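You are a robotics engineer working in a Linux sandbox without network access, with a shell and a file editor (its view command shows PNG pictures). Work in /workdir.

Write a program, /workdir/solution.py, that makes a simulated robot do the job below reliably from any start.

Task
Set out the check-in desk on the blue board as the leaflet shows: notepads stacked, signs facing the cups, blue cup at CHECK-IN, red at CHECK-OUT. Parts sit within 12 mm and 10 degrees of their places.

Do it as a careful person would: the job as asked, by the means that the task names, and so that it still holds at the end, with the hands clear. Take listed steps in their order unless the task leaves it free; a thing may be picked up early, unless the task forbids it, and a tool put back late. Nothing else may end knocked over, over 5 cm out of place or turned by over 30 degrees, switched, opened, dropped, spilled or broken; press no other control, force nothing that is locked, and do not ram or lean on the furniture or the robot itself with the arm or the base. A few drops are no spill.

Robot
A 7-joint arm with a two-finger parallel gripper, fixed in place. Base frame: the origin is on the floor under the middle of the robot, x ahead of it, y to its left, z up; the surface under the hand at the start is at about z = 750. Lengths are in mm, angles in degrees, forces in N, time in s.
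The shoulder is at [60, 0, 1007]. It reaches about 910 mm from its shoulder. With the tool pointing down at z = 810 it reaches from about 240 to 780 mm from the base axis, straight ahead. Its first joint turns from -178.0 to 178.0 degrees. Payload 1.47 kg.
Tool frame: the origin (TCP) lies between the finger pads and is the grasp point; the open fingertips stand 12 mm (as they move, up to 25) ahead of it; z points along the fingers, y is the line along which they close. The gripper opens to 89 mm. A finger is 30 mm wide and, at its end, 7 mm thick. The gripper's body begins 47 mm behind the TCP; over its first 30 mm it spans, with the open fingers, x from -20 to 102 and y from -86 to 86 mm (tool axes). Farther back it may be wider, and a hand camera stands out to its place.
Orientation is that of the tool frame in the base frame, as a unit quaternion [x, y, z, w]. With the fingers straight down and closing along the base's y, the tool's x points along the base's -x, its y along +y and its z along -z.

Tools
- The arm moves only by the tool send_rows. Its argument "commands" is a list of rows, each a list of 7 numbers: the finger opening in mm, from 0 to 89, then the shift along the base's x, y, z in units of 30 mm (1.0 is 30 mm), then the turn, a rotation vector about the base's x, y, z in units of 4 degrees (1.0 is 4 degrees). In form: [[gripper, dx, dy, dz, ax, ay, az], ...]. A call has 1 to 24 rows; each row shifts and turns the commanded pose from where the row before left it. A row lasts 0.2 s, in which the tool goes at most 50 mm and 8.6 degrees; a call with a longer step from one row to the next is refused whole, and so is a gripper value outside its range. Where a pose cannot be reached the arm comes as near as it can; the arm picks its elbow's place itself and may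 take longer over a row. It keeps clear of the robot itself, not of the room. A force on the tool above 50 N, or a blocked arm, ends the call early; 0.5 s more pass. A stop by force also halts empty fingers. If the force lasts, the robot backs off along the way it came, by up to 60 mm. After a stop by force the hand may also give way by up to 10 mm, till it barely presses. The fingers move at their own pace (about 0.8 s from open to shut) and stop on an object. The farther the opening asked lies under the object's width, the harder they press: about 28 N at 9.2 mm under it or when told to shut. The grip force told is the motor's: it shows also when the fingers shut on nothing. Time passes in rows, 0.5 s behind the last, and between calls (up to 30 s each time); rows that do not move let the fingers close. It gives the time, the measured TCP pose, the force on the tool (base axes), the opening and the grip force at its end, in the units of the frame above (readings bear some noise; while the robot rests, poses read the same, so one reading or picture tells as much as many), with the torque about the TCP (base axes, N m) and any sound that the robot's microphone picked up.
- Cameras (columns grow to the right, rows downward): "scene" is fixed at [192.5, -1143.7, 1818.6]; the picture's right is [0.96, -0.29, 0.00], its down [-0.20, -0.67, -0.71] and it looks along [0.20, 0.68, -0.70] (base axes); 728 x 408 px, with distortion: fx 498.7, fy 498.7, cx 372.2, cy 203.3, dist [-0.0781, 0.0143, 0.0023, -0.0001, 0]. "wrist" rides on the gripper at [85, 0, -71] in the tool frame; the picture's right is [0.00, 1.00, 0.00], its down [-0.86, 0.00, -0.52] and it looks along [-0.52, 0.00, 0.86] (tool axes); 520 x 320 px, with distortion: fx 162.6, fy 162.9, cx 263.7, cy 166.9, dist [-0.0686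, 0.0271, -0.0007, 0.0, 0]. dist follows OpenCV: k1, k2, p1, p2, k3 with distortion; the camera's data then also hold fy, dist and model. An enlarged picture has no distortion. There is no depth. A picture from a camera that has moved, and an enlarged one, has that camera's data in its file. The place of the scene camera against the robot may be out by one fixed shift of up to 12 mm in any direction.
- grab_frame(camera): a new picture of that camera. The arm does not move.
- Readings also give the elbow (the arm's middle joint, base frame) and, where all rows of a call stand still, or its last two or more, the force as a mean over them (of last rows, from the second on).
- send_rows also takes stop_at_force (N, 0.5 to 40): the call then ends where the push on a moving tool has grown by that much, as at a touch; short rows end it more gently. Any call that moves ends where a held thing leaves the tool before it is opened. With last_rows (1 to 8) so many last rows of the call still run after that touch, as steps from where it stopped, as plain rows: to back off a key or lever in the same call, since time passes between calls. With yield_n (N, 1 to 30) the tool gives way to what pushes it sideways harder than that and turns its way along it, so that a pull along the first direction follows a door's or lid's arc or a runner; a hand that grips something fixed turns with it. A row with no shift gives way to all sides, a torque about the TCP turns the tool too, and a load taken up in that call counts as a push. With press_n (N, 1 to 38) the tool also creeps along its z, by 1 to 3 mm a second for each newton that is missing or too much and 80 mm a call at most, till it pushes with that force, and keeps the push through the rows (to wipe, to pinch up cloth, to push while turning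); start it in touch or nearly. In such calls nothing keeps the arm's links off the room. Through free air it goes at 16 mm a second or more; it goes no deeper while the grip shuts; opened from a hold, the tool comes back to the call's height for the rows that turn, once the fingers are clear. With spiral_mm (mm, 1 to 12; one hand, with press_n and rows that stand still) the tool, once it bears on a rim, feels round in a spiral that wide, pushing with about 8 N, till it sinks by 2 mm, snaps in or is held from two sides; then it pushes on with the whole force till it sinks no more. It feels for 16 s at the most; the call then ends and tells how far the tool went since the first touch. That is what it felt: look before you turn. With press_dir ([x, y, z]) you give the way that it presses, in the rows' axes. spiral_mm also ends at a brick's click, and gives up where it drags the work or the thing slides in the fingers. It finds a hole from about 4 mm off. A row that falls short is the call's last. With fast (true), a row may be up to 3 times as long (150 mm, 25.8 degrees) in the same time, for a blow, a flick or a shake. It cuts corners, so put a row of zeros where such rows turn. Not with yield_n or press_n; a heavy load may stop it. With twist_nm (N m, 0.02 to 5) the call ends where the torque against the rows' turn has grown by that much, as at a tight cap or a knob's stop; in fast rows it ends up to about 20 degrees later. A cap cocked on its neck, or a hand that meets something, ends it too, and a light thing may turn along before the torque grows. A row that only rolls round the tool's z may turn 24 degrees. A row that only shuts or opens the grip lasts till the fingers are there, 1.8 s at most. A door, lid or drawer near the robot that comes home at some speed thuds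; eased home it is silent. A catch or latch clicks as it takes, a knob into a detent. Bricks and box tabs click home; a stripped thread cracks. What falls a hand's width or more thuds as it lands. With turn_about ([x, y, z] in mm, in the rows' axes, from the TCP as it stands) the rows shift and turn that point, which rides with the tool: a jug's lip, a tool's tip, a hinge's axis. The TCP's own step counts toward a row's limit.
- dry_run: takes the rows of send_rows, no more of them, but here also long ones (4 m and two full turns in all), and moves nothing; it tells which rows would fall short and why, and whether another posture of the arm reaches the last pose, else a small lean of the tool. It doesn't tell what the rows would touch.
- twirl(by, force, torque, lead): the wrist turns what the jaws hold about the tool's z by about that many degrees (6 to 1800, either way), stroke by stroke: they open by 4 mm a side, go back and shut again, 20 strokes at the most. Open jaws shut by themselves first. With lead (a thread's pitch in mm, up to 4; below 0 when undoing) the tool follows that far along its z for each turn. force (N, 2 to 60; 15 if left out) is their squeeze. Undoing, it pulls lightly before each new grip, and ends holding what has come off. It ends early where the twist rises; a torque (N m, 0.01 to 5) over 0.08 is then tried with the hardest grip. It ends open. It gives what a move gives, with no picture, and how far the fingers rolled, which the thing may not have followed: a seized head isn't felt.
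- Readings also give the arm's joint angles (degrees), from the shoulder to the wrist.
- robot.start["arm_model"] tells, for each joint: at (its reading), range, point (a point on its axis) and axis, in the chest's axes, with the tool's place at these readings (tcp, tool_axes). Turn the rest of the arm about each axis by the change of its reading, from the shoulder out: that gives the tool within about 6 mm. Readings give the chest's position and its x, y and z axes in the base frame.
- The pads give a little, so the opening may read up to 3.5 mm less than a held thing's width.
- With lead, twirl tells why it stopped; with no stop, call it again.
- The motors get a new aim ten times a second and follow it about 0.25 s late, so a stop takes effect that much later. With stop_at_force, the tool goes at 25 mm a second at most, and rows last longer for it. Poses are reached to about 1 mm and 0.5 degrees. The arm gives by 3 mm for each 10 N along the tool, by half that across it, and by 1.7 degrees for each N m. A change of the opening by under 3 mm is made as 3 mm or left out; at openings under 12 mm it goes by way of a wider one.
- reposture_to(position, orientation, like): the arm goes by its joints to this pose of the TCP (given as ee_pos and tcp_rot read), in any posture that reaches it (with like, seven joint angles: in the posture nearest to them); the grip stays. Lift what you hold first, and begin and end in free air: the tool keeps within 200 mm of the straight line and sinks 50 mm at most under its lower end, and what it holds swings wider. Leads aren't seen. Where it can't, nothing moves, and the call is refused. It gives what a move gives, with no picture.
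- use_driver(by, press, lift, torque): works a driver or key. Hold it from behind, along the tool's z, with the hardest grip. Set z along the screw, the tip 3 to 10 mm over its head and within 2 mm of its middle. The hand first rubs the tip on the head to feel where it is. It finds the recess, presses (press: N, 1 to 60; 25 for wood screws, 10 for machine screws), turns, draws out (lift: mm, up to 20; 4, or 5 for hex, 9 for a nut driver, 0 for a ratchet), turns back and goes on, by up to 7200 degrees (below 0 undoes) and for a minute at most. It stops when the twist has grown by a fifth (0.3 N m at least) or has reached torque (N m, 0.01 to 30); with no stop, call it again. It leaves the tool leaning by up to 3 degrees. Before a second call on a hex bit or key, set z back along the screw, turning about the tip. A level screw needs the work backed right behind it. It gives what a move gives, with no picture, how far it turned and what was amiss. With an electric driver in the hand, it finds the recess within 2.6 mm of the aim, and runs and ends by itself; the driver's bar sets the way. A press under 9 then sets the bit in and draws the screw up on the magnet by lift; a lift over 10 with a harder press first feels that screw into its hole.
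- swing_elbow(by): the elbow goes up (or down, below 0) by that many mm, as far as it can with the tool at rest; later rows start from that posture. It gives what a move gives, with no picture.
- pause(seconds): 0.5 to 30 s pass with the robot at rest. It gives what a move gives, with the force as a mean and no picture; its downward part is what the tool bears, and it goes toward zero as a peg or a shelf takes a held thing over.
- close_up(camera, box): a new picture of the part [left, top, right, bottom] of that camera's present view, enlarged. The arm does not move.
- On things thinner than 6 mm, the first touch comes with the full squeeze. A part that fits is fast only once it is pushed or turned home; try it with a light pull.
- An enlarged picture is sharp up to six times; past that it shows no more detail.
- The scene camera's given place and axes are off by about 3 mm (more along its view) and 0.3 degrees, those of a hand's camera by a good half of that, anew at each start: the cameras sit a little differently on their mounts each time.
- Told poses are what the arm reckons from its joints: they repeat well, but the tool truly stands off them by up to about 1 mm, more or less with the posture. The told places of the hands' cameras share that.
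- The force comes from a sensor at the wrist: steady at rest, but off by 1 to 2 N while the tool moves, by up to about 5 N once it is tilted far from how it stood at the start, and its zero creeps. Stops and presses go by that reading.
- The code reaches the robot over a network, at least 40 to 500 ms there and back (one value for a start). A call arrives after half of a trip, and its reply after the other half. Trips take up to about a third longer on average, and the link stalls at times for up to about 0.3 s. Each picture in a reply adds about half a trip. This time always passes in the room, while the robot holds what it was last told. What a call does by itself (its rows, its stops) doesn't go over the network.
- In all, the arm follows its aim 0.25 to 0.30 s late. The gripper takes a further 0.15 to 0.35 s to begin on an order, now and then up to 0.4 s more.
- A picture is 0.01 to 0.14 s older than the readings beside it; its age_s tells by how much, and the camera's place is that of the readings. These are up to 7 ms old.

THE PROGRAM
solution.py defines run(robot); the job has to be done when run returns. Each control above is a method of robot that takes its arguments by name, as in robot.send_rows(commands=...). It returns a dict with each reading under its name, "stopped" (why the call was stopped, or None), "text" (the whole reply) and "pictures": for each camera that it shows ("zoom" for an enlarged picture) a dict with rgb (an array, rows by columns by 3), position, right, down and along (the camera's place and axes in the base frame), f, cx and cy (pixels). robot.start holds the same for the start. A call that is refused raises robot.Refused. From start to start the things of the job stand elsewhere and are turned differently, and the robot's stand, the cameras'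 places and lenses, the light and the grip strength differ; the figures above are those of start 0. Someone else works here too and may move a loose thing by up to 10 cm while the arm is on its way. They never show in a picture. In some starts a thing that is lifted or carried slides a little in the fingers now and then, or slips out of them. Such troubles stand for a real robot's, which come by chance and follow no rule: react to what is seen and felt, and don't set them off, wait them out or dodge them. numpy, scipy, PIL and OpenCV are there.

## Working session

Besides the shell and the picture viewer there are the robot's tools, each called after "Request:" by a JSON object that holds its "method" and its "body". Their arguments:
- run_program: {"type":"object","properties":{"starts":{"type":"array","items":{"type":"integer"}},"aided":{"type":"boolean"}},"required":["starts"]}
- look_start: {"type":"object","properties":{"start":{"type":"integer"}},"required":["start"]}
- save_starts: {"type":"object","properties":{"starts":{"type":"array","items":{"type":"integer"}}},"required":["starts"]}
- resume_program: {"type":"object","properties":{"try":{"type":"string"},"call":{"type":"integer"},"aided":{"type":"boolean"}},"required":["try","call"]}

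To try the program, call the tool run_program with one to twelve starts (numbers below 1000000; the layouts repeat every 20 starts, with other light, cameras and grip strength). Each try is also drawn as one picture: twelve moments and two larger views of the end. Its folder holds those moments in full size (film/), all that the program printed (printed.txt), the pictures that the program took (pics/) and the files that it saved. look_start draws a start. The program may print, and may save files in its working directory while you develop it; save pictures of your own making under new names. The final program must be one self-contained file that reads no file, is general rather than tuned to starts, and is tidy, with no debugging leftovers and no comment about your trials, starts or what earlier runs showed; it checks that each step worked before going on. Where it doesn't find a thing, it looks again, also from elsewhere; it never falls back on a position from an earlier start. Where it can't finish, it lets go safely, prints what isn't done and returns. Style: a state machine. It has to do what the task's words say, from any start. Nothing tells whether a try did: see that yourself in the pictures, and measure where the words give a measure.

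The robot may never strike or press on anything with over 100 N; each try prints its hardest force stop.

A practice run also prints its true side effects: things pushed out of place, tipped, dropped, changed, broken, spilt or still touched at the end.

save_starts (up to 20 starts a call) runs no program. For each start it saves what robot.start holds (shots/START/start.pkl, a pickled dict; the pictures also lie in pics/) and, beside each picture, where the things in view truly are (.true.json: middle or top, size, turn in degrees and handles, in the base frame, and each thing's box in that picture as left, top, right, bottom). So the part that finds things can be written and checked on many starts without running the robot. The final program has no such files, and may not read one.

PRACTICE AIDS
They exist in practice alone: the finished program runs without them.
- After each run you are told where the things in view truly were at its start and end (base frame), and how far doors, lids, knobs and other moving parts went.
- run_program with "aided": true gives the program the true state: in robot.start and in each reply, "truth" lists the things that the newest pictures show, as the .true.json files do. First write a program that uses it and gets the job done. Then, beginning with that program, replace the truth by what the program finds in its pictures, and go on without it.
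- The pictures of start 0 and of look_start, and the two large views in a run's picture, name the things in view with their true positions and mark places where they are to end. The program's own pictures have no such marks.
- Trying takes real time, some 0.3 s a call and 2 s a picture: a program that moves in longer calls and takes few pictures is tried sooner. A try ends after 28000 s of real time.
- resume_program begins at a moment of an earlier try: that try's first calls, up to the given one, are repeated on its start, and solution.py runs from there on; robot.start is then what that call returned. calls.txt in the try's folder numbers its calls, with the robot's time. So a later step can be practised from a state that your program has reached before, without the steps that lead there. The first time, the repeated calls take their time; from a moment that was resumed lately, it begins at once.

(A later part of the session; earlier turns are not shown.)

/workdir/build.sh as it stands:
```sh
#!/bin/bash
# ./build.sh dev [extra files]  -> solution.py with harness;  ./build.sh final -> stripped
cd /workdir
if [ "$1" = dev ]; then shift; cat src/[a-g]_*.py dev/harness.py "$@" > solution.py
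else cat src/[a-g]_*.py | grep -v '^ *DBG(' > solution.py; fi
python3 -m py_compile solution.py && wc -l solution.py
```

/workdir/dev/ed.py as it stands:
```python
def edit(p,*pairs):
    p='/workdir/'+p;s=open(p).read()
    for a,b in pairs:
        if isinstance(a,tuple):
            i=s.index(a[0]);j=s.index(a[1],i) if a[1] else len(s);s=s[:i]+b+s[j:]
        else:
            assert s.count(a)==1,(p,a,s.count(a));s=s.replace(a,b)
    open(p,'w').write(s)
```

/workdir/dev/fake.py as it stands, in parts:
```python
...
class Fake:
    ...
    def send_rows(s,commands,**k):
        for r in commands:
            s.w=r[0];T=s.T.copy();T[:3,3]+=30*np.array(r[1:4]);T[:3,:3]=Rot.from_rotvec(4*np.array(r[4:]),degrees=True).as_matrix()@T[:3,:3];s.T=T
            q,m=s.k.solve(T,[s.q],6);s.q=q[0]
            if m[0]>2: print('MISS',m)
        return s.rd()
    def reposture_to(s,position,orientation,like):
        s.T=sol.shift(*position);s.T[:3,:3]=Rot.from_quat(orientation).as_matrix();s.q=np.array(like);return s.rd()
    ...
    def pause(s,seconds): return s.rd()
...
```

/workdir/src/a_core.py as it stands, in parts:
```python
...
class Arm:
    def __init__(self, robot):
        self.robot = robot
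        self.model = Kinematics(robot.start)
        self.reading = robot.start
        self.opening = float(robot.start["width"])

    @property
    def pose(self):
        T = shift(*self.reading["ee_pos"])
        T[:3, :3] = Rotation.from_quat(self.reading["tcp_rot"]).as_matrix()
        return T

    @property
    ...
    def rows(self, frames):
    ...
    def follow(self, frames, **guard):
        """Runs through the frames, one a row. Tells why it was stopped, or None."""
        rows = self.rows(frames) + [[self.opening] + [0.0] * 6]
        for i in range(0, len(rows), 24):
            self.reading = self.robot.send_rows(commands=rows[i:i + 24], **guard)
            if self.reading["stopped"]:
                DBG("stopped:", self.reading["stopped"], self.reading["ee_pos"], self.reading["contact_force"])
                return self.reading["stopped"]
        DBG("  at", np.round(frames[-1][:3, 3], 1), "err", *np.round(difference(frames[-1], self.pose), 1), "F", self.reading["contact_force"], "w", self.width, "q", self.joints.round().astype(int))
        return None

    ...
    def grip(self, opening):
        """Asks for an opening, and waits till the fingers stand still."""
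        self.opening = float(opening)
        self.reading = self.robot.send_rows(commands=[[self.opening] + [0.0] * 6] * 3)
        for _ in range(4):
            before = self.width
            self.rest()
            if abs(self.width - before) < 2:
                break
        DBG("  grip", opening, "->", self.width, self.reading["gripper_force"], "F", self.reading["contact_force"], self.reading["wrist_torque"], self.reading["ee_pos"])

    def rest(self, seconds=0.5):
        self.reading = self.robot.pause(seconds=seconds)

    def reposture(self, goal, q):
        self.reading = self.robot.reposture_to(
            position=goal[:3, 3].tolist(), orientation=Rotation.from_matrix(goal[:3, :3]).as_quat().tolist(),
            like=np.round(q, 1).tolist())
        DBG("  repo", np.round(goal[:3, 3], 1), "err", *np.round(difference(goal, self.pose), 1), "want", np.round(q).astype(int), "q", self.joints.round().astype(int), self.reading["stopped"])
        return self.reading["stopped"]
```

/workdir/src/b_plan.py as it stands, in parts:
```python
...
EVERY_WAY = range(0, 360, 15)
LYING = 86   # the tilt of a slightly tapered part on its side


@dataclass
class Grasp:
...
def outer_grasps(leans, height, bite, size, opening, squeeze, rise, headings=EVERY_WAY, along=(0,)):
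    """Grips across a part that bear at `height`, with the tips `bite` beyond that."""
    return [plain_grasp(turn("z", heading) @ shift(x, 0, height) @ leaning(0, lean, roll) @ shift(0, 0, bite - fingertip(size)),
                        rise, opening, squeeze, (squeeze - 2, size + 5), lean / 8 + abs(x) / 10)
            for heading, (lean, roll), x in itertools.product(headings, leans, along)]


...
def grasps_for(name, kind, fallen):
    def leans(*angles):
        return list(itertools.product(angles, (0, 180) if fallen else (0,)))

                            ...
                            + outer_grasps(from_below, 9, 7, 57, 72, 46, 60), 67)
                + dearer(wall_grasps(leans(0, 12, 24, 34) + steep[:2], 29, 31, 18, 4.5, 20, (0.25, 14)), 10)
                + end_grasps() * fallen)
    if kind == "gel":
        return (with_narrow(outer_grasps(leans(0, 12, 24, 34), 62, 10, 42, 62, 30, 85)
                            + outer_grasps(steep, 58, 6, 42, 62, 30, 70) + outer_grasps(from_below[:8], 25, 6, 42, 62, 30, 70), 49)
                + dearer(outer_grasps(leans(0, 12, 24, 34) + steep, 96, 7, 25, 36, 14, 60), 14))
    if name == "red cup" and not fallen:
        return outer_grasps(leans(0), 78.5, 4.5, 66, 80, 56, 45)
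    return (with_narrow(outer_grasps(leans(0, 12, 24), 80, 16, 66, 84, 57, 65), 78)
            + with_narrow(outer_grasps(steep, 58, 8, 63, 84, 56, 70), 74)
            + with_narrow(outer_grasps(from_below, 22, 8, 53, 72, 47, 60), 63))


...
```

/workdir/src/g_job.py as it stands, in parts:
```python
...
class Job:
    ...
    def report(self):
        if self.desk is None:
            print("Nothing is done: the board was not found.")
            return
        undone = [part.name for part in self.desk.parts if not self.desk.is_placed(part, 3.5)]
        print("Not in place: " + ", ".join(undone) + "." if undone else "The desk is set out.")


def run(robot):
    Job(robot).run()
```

```bash
cd /workdir; for r in runs/0{10,11,13,15,19,24,29,39,40}_start*; do awk -v r=${r#runs/} '/^STATE/{st=$2" "$3" "$4} /^  grip/ && st ~ /TAKE (red|blue) cup/ {printf "%s %s:%s>%s/%s ", (n++?"":r), substr(st,6,1), $2,$4,$5} END{if(n)print ""}' $r/printed.txt; done | cut -c1-150 | awk 'NR%2{printf "%-75s",$0;next}{print}' ; echo; cat runs/024_start*/printed.txt | head -50 | cut -c1-160
```

```text
013_start50 b:62>62.9/2.4  r:62>62.4/1.5                                   013_start51 b:62>62.7/4.2  r:62>62.0/1.1 
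013_start52 b:62>62.7/4.1  r:62>62.5/1.5                                   013_start53 b:62>62.5/2.9  r:62>60.7/1.2 
013_start54 b:62>62.3/2.7  r:62>62.3/1.6                                   013_start55 b:62>63.4/3.7  r:62>62.7/1.7  r:62>62.4/1.4 
013_start56 b:62>62.8/2.7  r:62>61.6/1.3                                   013_start57 b:62>62.7/2.6 
013_start58 b:62>63.6/3.0                                                  013_start59 b:62>62.9/2.6  r:62>62.3/0.8 
013_start60 b:62>63.2/2.3                                                  013_start61 b:62>62.4/1.9  r:62>62.0/1.4 
015_start70 b:62>71.9/0.6  b:62>62.9/3.4  r:62>62.3/0.9                    015_start71 b:62>71.5/0.1  b:62>62.4/2.3  r:62>62.4/0.9 
015_start72 b:62>63.6/2.5  r:62>62.6/1.2  r:62>62.6/1.6                    015_start73 b:62>62.7/3.0  r:62>62.1/0.8 
015_start74 b:62>63.3/2.0  r:62>62.4/1.8                                   015_start75 b:62>63.2/3.7  r:62>62.4/1.8 
015_start76 b:62>62.8/2.8  r:62>62.0/1.2                                   015_start77 b:62>63.2/0.1  b:62>62.0/7.1  b:62>62.4/3.3  r:62>62.4/1.7 
019_start100 b:62>62.4/2.0  b:62>62.7/3.7  r:62>61.9/1.7                   019_start101 b:62>62.3/1.7  b:62>64.1/4.2  r:62>62.6/1.3 
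019_start102 b:62>62.8/2.3  r:62>62.8/1.2                                  019_start103 b:62>62.4/2.5  r:62>61.2/1.5 
019_start104 b:62>62.7/2.4  b:56>63.9/23.7  r:62>62.4/1.1                  019_start105 b:62>62.5/2.8  b:56>65.2/27.9  r:62>62.5/1.5 
019_start106 r:62>62.4/1.3                                                 019_start107 b:62>62.0/2.4  b:62>62.0/2.9  r:62>62.0/0.7  r:62>62.8/1.6 
019_start108 b:62>62.7/1.5  r:62>62.4/1.3  r:62>62.4/2.1                   019_start109 r:62>62.4/1.3 
019_start110 r:62>62.9/1.4                                                 019_start111 b:62>62.5/2.5  r:62>61.9/1.9  r:62>62.5/2.2 
029_start140 b:57>58.5/5.9  r:56>57.6/3.7                                  029_start141 b:57>58.5/5.3  r:56>57.1/5.0 
029_start142 b:57>58.4/5.8  r:56>57.1/3.8                                  029_start143 b:57>58.8/5.2  r:56>57.5/3.4  r:56>57.5/3.0 
029_start144 b:57>58.9/6.3  r:56>58.0/3.4                                  029_start145 b:57>59.2/6.1  r:56>57.6/3.8 
029_start146 b:57>58.9/6.4  r:56>57.7/4.0                                  029_start147 b:57>56.8/3.3  b:57>58.7/5.5  r:56>56.8/3.8 
029_start148 b:57>58.8/6.0  r:56>58.0/3.7                                  029_start149 b:57>59.2/6.2  r:56>57.5/3.9 
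029_start150 b:57>58.8/5.7  r:56>57.5/3.7                                  029_start151 b:57>58.9/5.1  r:56>57.6/4.2 
039_start181 b:57>58.7/5.6  r:56>57.6/3.9                                  039_start182 b:57>58.4/4.8  r:56>56.8/3.7 
039_start183 b:57>59.6/5.6  r:56>58.0/3.8                                  039_start184 b:57>58.8/4.8  r:56>56.3/2.7 
039_start185 b:57>59.2/5.5  r:56>57.7/3.5                                  039_start186 b:57>58.8/5.5  r:56>56.7/3.8 
039_start187 b:57>58.7/5.3  r:56>57.8/2.9                                  039_start188 b:57>59.2/5.5  r:56>57.7/3.8 
039_start189 b:57>59.2/6.0  r:56>57.6/4.7                                  039_start190 b:57>58.9/7.2  r:56>57.2/3.7 
039_start191 b:57>58.7/5.2  r:56>58.1/3.3                                  039_start192 b:57>59.2/6.3  r:56>57.6/4.4 
040_start193 b:57>58.8/5.5  r:56>57.6/3.4                                  040_start194 b:57>59.2/6.4  b:57>58.8/6.2  r:56>57.3/3.9 
040_start195 b:57>58.8/7.0  r:56>57.7/3.8  r:56>56.7/1.7                   040_start196 b:57>58.8/5.6  r:56>57.0/3.5 
040_start197 b:57>58.9/5.2  r:56>57.1/3.4  r:57>58.0/2.2                   040_start198 b:57>59.1/6.2  r:56>57.1/4.0  r:56>57.8/3.7 
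040_start199 b:57>58.8/5.5  r:56>57.5/4.5  r:56>57.5/4.4                   040_start200 b:57>58.3/5.9  r:56>57.6/3.0 
040_start201 b:57>58.5/6.7  b:57>59.3/7.8  r:56>58.1/4.4  r:56>57.3/4.5    040_start202 b:57>58.8/5.6  r:56>57.1/3.6 

CWD /workdir/runs/024_start120
  repo [ 430.   -99.  1051.3] err [0.1 0.6 0.1] [-0.2 -0.  -0.1] want [-30 -19  13 122   3  77  94] q [-30 -19  14 122   3  77  94] None
  repo [ 417.4  -32.2 1044.1] err [-0.4  0.3  0.2] [-0.2 -0.1  0.2] want [-16 -24  10 127   2  76  37] q [-16 -24  10 127   2  76  37] None
  repo [ 394.1   27.6 1035. ] err [-0.3  0.2 -0.3] [ 0.1 -0.   0.3] want [ -2 -28   6 132   2  76 -20] q [ -2 -28   6 132   1  76 -20] None
  repo [ 362.    79.3 1023.7] err [-0.3  0.5  0. ] [-0.  -0.2 -0.1] want [ 12 -33   3 137   1  75 -78] q [ 12 -33   3 138   0  75 -77] None
  repo [ 322.9  122.5 1010. ] err [-0.3 -0.  -0.5] [ 0.1 -0.   0.1] want [  25  -38    0  143    0   75 -135] q [  27  -38   -1  143   -1   75 -134] None
  at [ 322.9  122.5 1010. ] err [-0.  -0.   0.6] [ 0.1 -0.1 -0. ] F [-0.2 -0.1 -0.1] w 88.8 q [  27  -38   -1  143   -1   75 -134]
  repo [ 343.8   60.1 1011. ] err [-0.1 -0.7 -0.6] [0.3 0.2 0. ] want [ 13 -38  -1 143   0  75 -81] q [ 13 -38  -1 143  -1  75 -81] None
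  repo [ 350.    -5.2 1010.8] err [ 0.6 -0.2 -0.3] [-0.2  0.1 -0.1] want [ -1 -38   0 143   0  75 -27] q [ -1 -38   0 142   0  75 -27] None
  repo [ 341.4  -70.2 1010.5] err [ 0.4  0.1 -0.1] [ 0.2  0.2 -0.1] want [-15 -38   1 143   0  75  27] q [-15 -37   0 142   0  75  27] None
  repo [ 318.5 -131.7 1010.3] err [-0.2  0.3  0.1] [ 0.1  0.1 -0.2] want [-28 -38   1 143   1  75  80] q [-29 -38   2 142   1  75  80] None
  repo [ 282.3 -186.4 1010. ] err [ 0.1 -0.4 -0.1] [-0.   0.1 -0.1] want [-42 -38   2 143   1  75 134] q [-43 -37   2 143   1  75 134] None
  at [ 282.3 -186.4 1010. ] err [-0.5  0.3 -0.2] [-0.1  0.1  0.2] F [-0.3 -0.2  0.2] w 88.8 q [-43 -38   2 143   1  75 134]
  at [ 281.8 -186.1 1109.8] err [0.  0.4 0.3] [0. 0. 0.] F [-0.3 -0.2 -0.2] w 88.8 q [-43 -36   2 125   1  91 134]
  repo [ 300.8 -226.3 1119.7] err [-0.2  0.1 -0.1] [ 0.   0.1 -0.1] want [-46 -36   2 127   1  80  89] q [-46 -36   2 126   1  80  89] None
  repo [ 312.6 -267.2 1136.8] err [-0.3 -0.2  0.2] [-0.1 -0.1  0.1] want [-49 -37   2 128   1  69  44] q [-48 -37   1 128   1  68  44] None
  repo [ 317.2 -306.4 1160. ] err [ 0.1 -0.4  0. ] [-0.1 -0.  -0.1] want [-52 -37   1 129   2  58  -1] q [-53 -37   2 130   2  58  -2] None
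  at [ 317.2 -306.4 1060. ] err [-0.4  0.3  0. ] [-0.  -0.2 -0.1] F [-0.4 -0.2  0.2] w 88.8 q [-52 -38   2 146   2  42  -2]
  repo [ 614.7  -77.9 1050. ] err [ 0.7  0.9 -0.5] [0.  0.2 0. ] want [ -8   4   0 103   0  58   0] q [-13   4   6 103  -1  58   0] None
  at [ 614.7  -77.9 1050. ] err [-0.9 -1.   0.4] [-0.3 -0.2 -0. ] F [-0.6  0.3  0.3] w 88.8 q [-14   4   6 104  -1  58   0]
  repo [ 456.2  -55.7 1070. ] err [-0.5 -0.3 -0.6] [ 0.1 -0.1  0.1] want [-13 -41   4 149   6  37  -4] q [-12 -41   4 150   5  37  -4] None
  at [ 456.2  -55.7 1070. ] err [0.7 0.2 0.8] [ 0.1 -0.   0.1] F [ 0.1 -0.2 -0.5] w 88.8 q [-12 -41   4 149   5  37  -4]
  repo [ 366.5  257.1 1060. ] err [-0.1  0.4  0.1] [-0.2 -0.2 -0.1] want [ 36 -38   3 146   4  42  -3] q [ 36 -38   4 146   4  42  -3] None
  at [ 366.5  257.1 1060. ] err [-0.   0.2 -0.1] [ 0.3  0.1 -0.1] F [-0.1 -0.1  0. ] w 88.8 q [ 36 -38   4 146   4  42  -3]
  calibrated [ 444.2 -101.1  756. ] -0.07 [-0.63  0.87  2.43  0.2   0.03  0.  ] [ 3.   -1.79 -0.81  0.11  0.15  0.03] 0.85
  found? pen pot 1 None
  found? eraser 1 None
  found? lower notepad 1 None
  found? upper notepad 1 None
  found? CHECK-IN sign 1 None
  found? CHECK-OUT sign 1 None
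  found? CHECK-IN holder 1 None
  found? CHECK-OUT holder 1 None
  found? blue cup 1 None
  found? red cup 1 None
  found? hand gel 1 None
  found? pen pot 3 (([ 507.7, -446.4,  750.3]), (-0.0), (0.61), 1.0, (6.0), 0, False) ERR [-1.3 -0.4  0.3  0. ]
  found? eraser 3 (([534.3, 255.8, 749.8]), (-1.5), (0.61), 0.96, (6.7), 0, False) ERR [-0.7 -1.2 -0.2  0.5]
  found? lower notepad 3 (([ 332.8, -530.6,  789.9]), (-3.1), (0.7), 0.97, (4.6), 0, False) ERR [-2.2 -0.6 -0.1 -0.1]
  found? upper notepad 3 (([319.4, 317.1, 789.8]), (-5.0), (0.64), 0.97, (3.9), 0, False) ERR [-1.6  0.1 -0.2  0. ]
  found? CHECK-IN sign 3 (([ 736.1, -455.1,  769.8]), (-73.3), (0.67), 0.9, (3.8), 0, False) ERR [-0.9 -1.1 -0.2 -0.3]
  found? CHECK-OUT sign 3 (([728.2, 238. , 769.7]), (86.3), (0.61), 0.88, (5.8), 0, False) ERR [-0.8 -2.  -0.3  0.3]
  found? CHECK-IN holder 3 (([707.3, -16.5, 750. ]), (0.0), (0.63), 0.97, (7.8), 0, False) ERR [-0.7 -1.5  0.   0. ]
  found? CHECK-OUT holder 3 (([ 691.3, -161.4,  750.1]), (0.0), (0.61), 0.87, (7.5), 0, False) ERR [-0.7 -1.4  0.1  0. ]
  found? blue cup 3 (([705.4, 121.1, 750.3]), (0.0), (0.69), 0.87, (5.2), 0, True) ERR [-0.6 -1.9  0.3  0. ]
  found? hand gel 3 (([ 713.4, -263.4,  749.7]), (0.0), (0.68), 0.9, (6.0), 0, True) ERR [-0.6 -1.4 -0.3  0. ]
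KEY 713
  plan 65 325 (1.6, 1.5, 84, [0.2, 0.05, -0.98], [-1.0, -0.0, 83.0], [11.0, 31.0, -1.0, 89.0, 2.0, 48.0, -6.0], [404.0, 49.0, 756.0])
  grip 84 -> 84.0 0.0 F [ 0.  -0.4  0. ] [0.05, 0.01, 0.03] [366.5, 257.4, 1060.0]
  repo [ 546.2  231.  1028.5] err [ 1.3 -0.6 -0.2] [-0.1  0.2 -0.1] want [ 24  -3   1 118   3  45  -5] q [ 28  -3  -3 118   3  45  -4] None
```

```bash
cd /workdir && cat > solution.py <<'E'
def run(robot):
    for o in (72,68,65,62,59,56,53,50,47):
        robot.send_rows(commands=[[o,0,0,0,0,0,0]]*3)
        a=robot.pause(seconds=0.5);b=robot.pause(seconds=0.5)
        print(o,a['width'],a['gripper_force'],b['width'],b['gripper_force'],b['contact_force'],[l for l in (a['text']+b['text']).split('\n') if 'sound' in l or 'hear' in l])
E
grep -l 'red cup' runs/0{20,23,24,25,26,27}_start*/printed.txt 2>/dev/null | while read f; do awk -v r=$f '/^STATE/{st=$2" "$3" "$4} /^DROPPED/ && /cup/{printf "DROP "} /^  grip/ && st ~ /TAKE (red|blue) cup/ {printf "%s %s:%s>%s/%s ", (n++?"":substr(r,6,12)), substr(st,6,1), $2,$4,$5} END{if(n)print ""}' $f; done | cut -c1-200; ls -d runs/02[4-8]*; grep -E '^  grip|^DROP|fall|drop' runs/024_start*/printed.txt | cut -c14-90 | head -60
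```

```text
DROP DROP DROP 020_start112 b:62>62.3/2.8 DROP  b:62>62.1/2.1  r:62>62.3/1.3 
DROP DROP 020_start113 r:62>62.3/1.6 
DROP DROP DROP DROP 020_start114 b:62>62.8/2.2 DROP  b:62>62.8/2.8  r:62>62.5/1.7 
DROP DROP DROP DROP 020_start115 b:62>65.6/9.6  r:62>62.4/1.5 
DROP DROP DROP 020_start116 b:62>62.4/2.1  r:62>62.7/0.8  r:62>62.4/1.5 
DROP DROP 020_start117 b:62>62.1/2.4 DROP  b:62>65.3/0.2  b:62>62.7/1.3  b:62>62.1/2.3  r:62>61.4/1.4  r:62>62.1/1.4 
DROP DROP 020_start118 b:62>62.8/2.5  r:62>62.4/1.3 
DROP DROP 020_start119 b:62>61.2/0.0  b:62>62.1/18.1  b:62>62.3/1.5  r:62>62.3/1.4 
DROP 023_start120 b:57>58.5/5.9  r:56>57.0/2.0 
023_start121 b:57>59.5/4.8  r:56>57.5/3.7 
023_start123 b:57>58.9/5.6  r:56>58.0/3.1  r:56>57.1/3.5 
DROP 023_start124 b:57>58.9/5.8  r:56>57.4/3.9 
023_start125 b:57>58.8/6.2 DROP  b:57>59.5/6.0  r:56>57.0/4.8 
DROP 023_start126 b:57>59.0/5.7  r:56>58.0/3.4 
023_start127 b:57>58.9/5.5 DROP  b:57>58.9/6.7  r:56>57.5/4.2 
DROP 023_start128 b:57>58.8/6.2  r:56>58.0/3.9 DROP 
DROP DROP 023_start129 b:57>58.8/6.5  r:56>57.6/4.3 
023_start130 b:57>59.3/5.9 DROP  b:57>59.3/5.7  r:56>57.8/4.5 
DROP 023_start131 r:56>57.2/3.4 
runs/024_start120
runs/024_start121
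runs/024_start122
runs/024_start123
runs/024_start124
runs/025_start122
runs/026_start122
runs/027_start122
runs/028_start120
runs/028_start122
runs/028_start131
runs/028_start132
runs/028_start134
runs/028_start139
t120/printed.txt:  grip 84 -> 84.0 0.0 F [ 0.  -0.4  0. ] [0.05, 0.01, 0.03] 
t120/printed.txt:  grip 57 -> 58.8 6.0 F [-0.5  0.4  2.7] [-0.04, -0.05, 0.0]
t120/printed.txt:  grip 84 -> 84.0 0.0 F [-0.4 -0.3  0. ] [0.04, -0.07, 0.01]
t120/printed.txt:  grip 80 -> 79.9 0.1 F [-0.2 -0.2  0.2] [0.03, -0.02, 0.0] 
t120/printed.txt:  grip 56 -> 57.0 1.7 F [-0.3  0.1  0.1] [-0.02, -0.05, -0.0
t120/printed.txt:  grip 89 -> 88.4 0.1 F [-0.7  0.1 -0.2] [-0.02, -0.11, 0.01
t121/printed.txt:  grip 84 -> 84.0 0.0 F [0.6 0.1 0.4] [-0.02, 0.1, 0.02] [36
t121/printed.txt:  grip 57 -> 59.5 5.1 F [0.  0.1 2.7] [-0.06, 0.07, -0.01] [
t121/printed.txt:  grip 84 -> 84.0 0.0 F [ 0.7  0.1 -0.3] [-0.02, 0.09, 0.01]
t121/printed.txt:  grip 80 -> 80.0 0.0 F [ 0.3  0.1 -0.3] [-0.01, 0.04, 0.0] 
t121/printed.txt:  grip 56 -> 58.5 3.6 F [0.1 0.1 1.7] [-0.01, 0.02, 0.01] [4
t121/printed.txt:  grip 89 -> 88.8 0.0 F [-0.1  0.1 -0.3] [-0.01, 0.0, 0.01] 
t122/printed.txt:  grip 84 -> 84.0 0.1 F [-0.4 -0.2 -0.1] [0.04, -0.07, 0.0] 
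t122/printed.txt:  grip 57 -> 58.8 6.5 F [-0.6  0.1  2.5] [-0.03, -0.05, 0.01
t122/printed.txt:  grip 84 -> 84.0 0.1 F [-0.2  0.  -0.1] [0.0, -0.04, 0.01] 
t122/printed.txt:  grip 80 -> 80.0 0.0 F [-0.3  0.1 -0.1] [-0.01, -0.05, 0.0]
t122/printed.txt:  grip 56 -> 56.5 1.7 F [-0.3 -0.1 -0.1] [0.01, -0.04, 0.0] 
t122/printed.txt:  grip 89 -> 88.8 0.1 F [ 0.1 -0.2  0.2] [0.03, 0.01, 0.0] [
t123/printed.txt:  grip 84 -> 84.1 0.2 F [ 0.  -0.4 -0.1] [0.05, -0.03, 0.03]
t123/printed.txt:  grip 57 -> 59.2 5.5 F [ 0.  -0.3  2.7] [0.05, -0.02, 0.01]
t123/printed.txt:  grip 84 -> 83.5 0.1 F [-0.2 -0.1  0.1] [0.03, -0.03, 0.0] 
t123/printed.txt:  grip 80 -> 79.5 0.0 F [0. 0. 0.] [0.01, -0.02, -0.01] [405
t123/printed.txt:  grip 56 -> 57.1 3.3 F [ 0.1 -0.3  1.6] [0.06, 0.0, 0.01] [
t123/printed.txt:  grip 89 -> 88.7 0.1 F [ 0.4 -0.1  0.1] [0.03, 0.05, -0.01]
t124/printed.txt:  grip 84 -> 84.0 0.0 F [0.1 0.2 0. ] [-0.02, 0.0, 0.04] [36
t124/printed.txt:  grip 46 -> 52.4 15.8 F [-0.2 -0.6  3.6] [0.02, -0.02, 0.01
t124/printed.txt:  grip 84 -> 84.0 0.1 F [0.  0.3 0.1] [-0.03, 0.0, 0.0] [402
t124/printed.txt:  grip 80 -> 80.0 0.1 F [0.  0.5 0. ] [-0.06, -0.01, 0.0] [4
t124/printed.txt:  grip 46 -> 49.9 9.1 F [-0.1  0.1  2.6] [-0.01, -0.01, 0.0]
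t124/printed.txt:  grip 80 -> 80.0 0.1 F [ 0.2  0.2 -0.1] [-0.02, 0.03, 0.01]
```

Request:
{"method": "resume_program", "body": {"try": "042_start219", "call": 313}}

```text
start 219: the program ran to its end; ended at 610 s after 27 calls; force stops 0; side effects: desk cup broken; desk cup is still touched; picture: runs/045_start219/film.png
truly, at the start (base frame, mm): mesh pen pot middle [527.0, -370.0, 800.0], turned -90.0 degrees; whiteboard eraser middle [527.0, 373.0, 769.0], turned 11.0 degrees; yellow notepad middle [331.0, 400.0, 792.0], turned -90.0 degrees; yellow notepad middle [362.0, -441.0, 792.0], turned -85.0 degrees; hand gel middle [741.0, -179.0, 802.0], turned -115.0 degrees; check-in sign middle [702.0, -337.0, 770.0], turned 175.0 degrees; check-out sign middle [736.0, 342.0, 770.0], turned 2.0 degrees; cup holder middle [728.0, 71.0, 765.0], turned -98.0 degrees; blue paper cup middle [732.0, 219.0, 790.0], turned -104.0 degrees; cup holder middle [707.0, -60.0, 765.0], turned -61.0 degrees; red paper cup middle [732.0, 219.0, 798.0], turned -104.0 degrees; desk board middle [445.0, 0.0, 773.0], turned -90.0 degrees
truly, at the end (base frame, mm): mesh pen pot middle [560.0, 198.0, 806.0], turned -30.0 degrees; whiteboard eraser middle [562.0, -202.0, 775.0], turned 0.0 degrees; yellow notepad middle [543.0, 0.0, 782.0], turned -90.0 degrees; yellow notepad middle [543.0, -1.0, 788.0], turned -90.0 degrees; hand gel middle [741.0, -179.0, 802.0], turned -115.0 degrees; check-in sign middle [395.0, 148.0, 756.0], turned -89.0 degrees; check-out sign middle [395.0, -151.0, 756.0], turned -90.0 degrees; cup holder middle [305.0, 150.0, 771.0], turned -103.0 degrees; blue paper cup middle [305.0, 151.0, 800.0], turned -64.0 degrees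; cup holder middle [306.0, -151.0, 771.0], turned -88.0 degrees; red paper cup middle [305.0, 151.0, 809.0], turned -65.0 degrees; check-in sign face middle [376.0, 148.0, 780.0], turned to -0.4 degrees (shut -55.0, open 60.0); desk board middle [445.0, 0.0, 773.0], turned -90.0 degrees; notepad rest middle [331.0, 400.0, 770.0], turned -90.0 degrees; right notepad cover middle [543.0, -2.0, 791.0], turned to -0.0 degrees (shut 0.0, open 182.0); left notepad cover middle [543.0, -1.0, 785.0], turned to -0.0 degrees (shut 0.0, open 182.0)
truly, parts that move: check-in sign face turns from -55 (shut) to 60 (open) degrees: -0.9 at the start, -0.9 to -0.4 on the way, -0.4 at the end; right notepad cover turns from 0 (shut) to 182 (open) degrees: -0 at the start, -0 to -0 on the way, -0 at the end; left notepad cover turns from 0 (shut) to 182 (open) degrees: -0 at the start, -0 to -0 on the way, -0 at the end
72 72.0 0.0 72.0 0.0 [0.2, 0.3, -0.2] []
68 67.9 0.0 67.9 0.1 [0.0, 0.2, 0.1] []
65 64.3 0.6 64.3 0.8 [0.1, 0.2, 0.4] []
62 61.9 1.4 61.9 0.8 [0.1, 0.3, 0.6] []
59 59.3 3.1 59.3 2.2 [-0.2, 0.2, 0.8] []
56 57.6 4.0 57.6 4.1 [0.0, 0.1, 1.1] []
53 62.4 0.0 54.0 2.7 [0.2, 0.3, 1.4] ['heard: cracktime: 599.8']
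50 50.9 2.8 50.9 2.8 [0.2, -0.4, 1.8] []
47 47.3 5.9 48.0 6.0 [0.1, 0.3, 1.6] []
```

```bash
cd /workdir && export OMP_NUM_THREADS=1; cat > /tmp/e.py <<'E'
import sys; sys.path.insert(0,'dev')
from ed import edit
edit('src/b_plan.py',
('''LYING = 86   # the tilt of a slightly tapered part on its side
''','''LYING = 86         # the tilt of a slightly tapered part on its side
CUP_SQUEEZE = 61   # a paper cup's rim is 67 wide and only bears a light grip
'''),
('outer_grasps(leans(0), 78.5, 4.5, 66, 80, 56, 45)','outer_grasps(leans(0), 78.5, 4.5, 66, 80, CUP_SQUEEZE, 45)'),
('80, 16, 66, 84, 57, 65), 78)','80, 16, 66, 84, CUP_SQUEEZE, 65), 78)'),
('outer_grasps(steep, 58, 8, 63, 84, 56, 70), 74)','outer_grasps(steep, 58, 8, 64, 84, CUP_SQUEEZE - 1, 70), 74)'),
('outer_grasps(from_below, 22, 8, 53, 72, 47, 60), 63)','outer_grasps(from_below, 22, 8, 54, 72, CUP_SQUEEZE - 11, 60), 63)'))
edit('src/a_core.py',
('''        self.opening = float(robot.start["width"])

''','''        self.opening = float(robot.start["width"])
        self.heard_crack = False

    def note(self, reading):
        self.reading = reading
        self.heard_crack |= "crack" in reading["text"]

'''),
('self.reading = self.robot.send_rows(commands=rows[i:i + 24], **guard)','self.note(self.robot.send_rows(commands=rows[i:i + 24], **guard))'),
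('self.reading = self.robot.send_rows(commands=[[self.opening] + [0.0] * 6] * 3)','self.note(self.robot.send_rows(commands=[[self.opening] + [0.0] * 6] * 3))'),
('''    def rest(self, seconds=0.5):
        self.reading = self.robot.pause(seconds=seconds)''','''    def rest(self):
        self.note(self.robot.pause(seconds=0.5))'''),
('''        self.reading = self.robot.reposture_to(''','''        self.note(self.robot.reposture_to('''),
('''like=np.round(q, 1).tolist())''','''like=np.round(q, 1).tolist()))'''))
edit('src/g_job.py',
('''if undone else "The desk is set out.")
''','''if undone else "The desk is set out.")
        if self.arm.heard_crack:
            print("A crack was heard: a part may be damaged.")
'''))
E
python3 /tmp/e.py; grep -n 'rest(' src/*.py dev/drop*.py dev/harness.py | cut -c1-100; cat dev/drop.py; ls dev/drop*; cat dev/drop_3.py
```

```text
src/a_core.py:362:            self.rest()
src/a_core.py:367:    def rest(self):
src/g_job.py:177:            self.arm.rest()

# ---- practice only: let parts go during their first carry ----
DROP=dict(done=set(),left=None)
def PREPARE(job):
    rng=DROP['rng']=np.random.default_rng(int(job.robot.start['pictures']['scene']['rgb'].sum())%100000)
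    DROP['names']=CHOOSE_DROPS(rng)
def SABOTAGE(robot,kw):
    job=H['job'];part=job.part
    if not H['state'].startswith('CARRY') or part.name not in DROP['names'] or part.fallen or np.linalg.norm((part.frame-job.plan.goal)[:2,3])<150: return None
    rows=kw['commands']
    if DROP['left'] is None:
        if len(rows)<6 or max(abs(r[1])+abs(r[2]) for r in rows)<0.01: return None
        DROP['left']=int(DROP['rng'].uniform(0.1,0.9)*H['waylen'])
    if DROP['left']>=len(rows)-1 and len(rows)==24: DROP['left']=max(DROP['left']-24,0);return None
    k=min(DROP['left'],len(rows)-2);DROP['left']=None;DROP['names'].remove(part.name)
    w=min(89,job.arm.width+(14 if part.kind!='notepad' else 40))
    k=min(k,19);rows=[r if i<k else [w]+r[1:] for i,r in enumerate(rows[:k+3])]
    out=robot.send_rows(commands=rows+[[w,0,0,0,0,0,0]]*2)
    if part.kind in('notepad','sign'):
        a=Rotation.from_quat(out['tcp_rot']).as_matrix()[:,2]*-0.7
        out=robot.send_rows(commands=[[w,*a.tolist(),0,0,0]]*2)
        if part.kind=='notepad': out=robot.send_rows(commands=[[w,a[0]*1.5,a[1]*1.5,0.3,0,0,0]]*2)
    robot.pause(seconds=2)
    tr=[t for c in('wrist','scene') for t in robot.grab_frame(camera=c).get('truth',[]) if t['name']==TNAME[part.name] or(part.name=='blue cup' and t['name']=='red paper cup')]
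    out=dict(robot.send_rows(commands=[[job.arm.opening,0,0,0,0,0,0]]*4))
    print('DROPPED',part.name,out['ee_pos'],{str((t['name'][:3],t['centre'],t['tilt'],t['foot_top_z'])) for t in tr if np.linalg.norm(np.subtract(t['centre'],out['ee_pos'])[:2])<300})
    out['stopped']='let go on purpose';return out
_lc=Planner.lowest_carry
def _lc2(*a):
    w=_lc(*a);H['waylen']=len(w) if w else 0;return w
Planner.lowest_carry=_lc2
dev/drop.py
dev/drop_3.py
dev/drop_all.py
dev/drop_h.py
dev/drop_p.py
dev/drops31.pkl
def CHOOSE_DROPS(rng): return list(rng.choice([n for n,k,_ in LEAFLET if k!='notepad'],3,replace=False))
```

```bash
cd /workdir && echo "def CHOOSE_DROPS(rng): return ['blue cup','red cup']" > dev/drop_c.py && ./build.sh dev dev/drop.py dev/drop_c.py
```

```text
2170 solution.py
```

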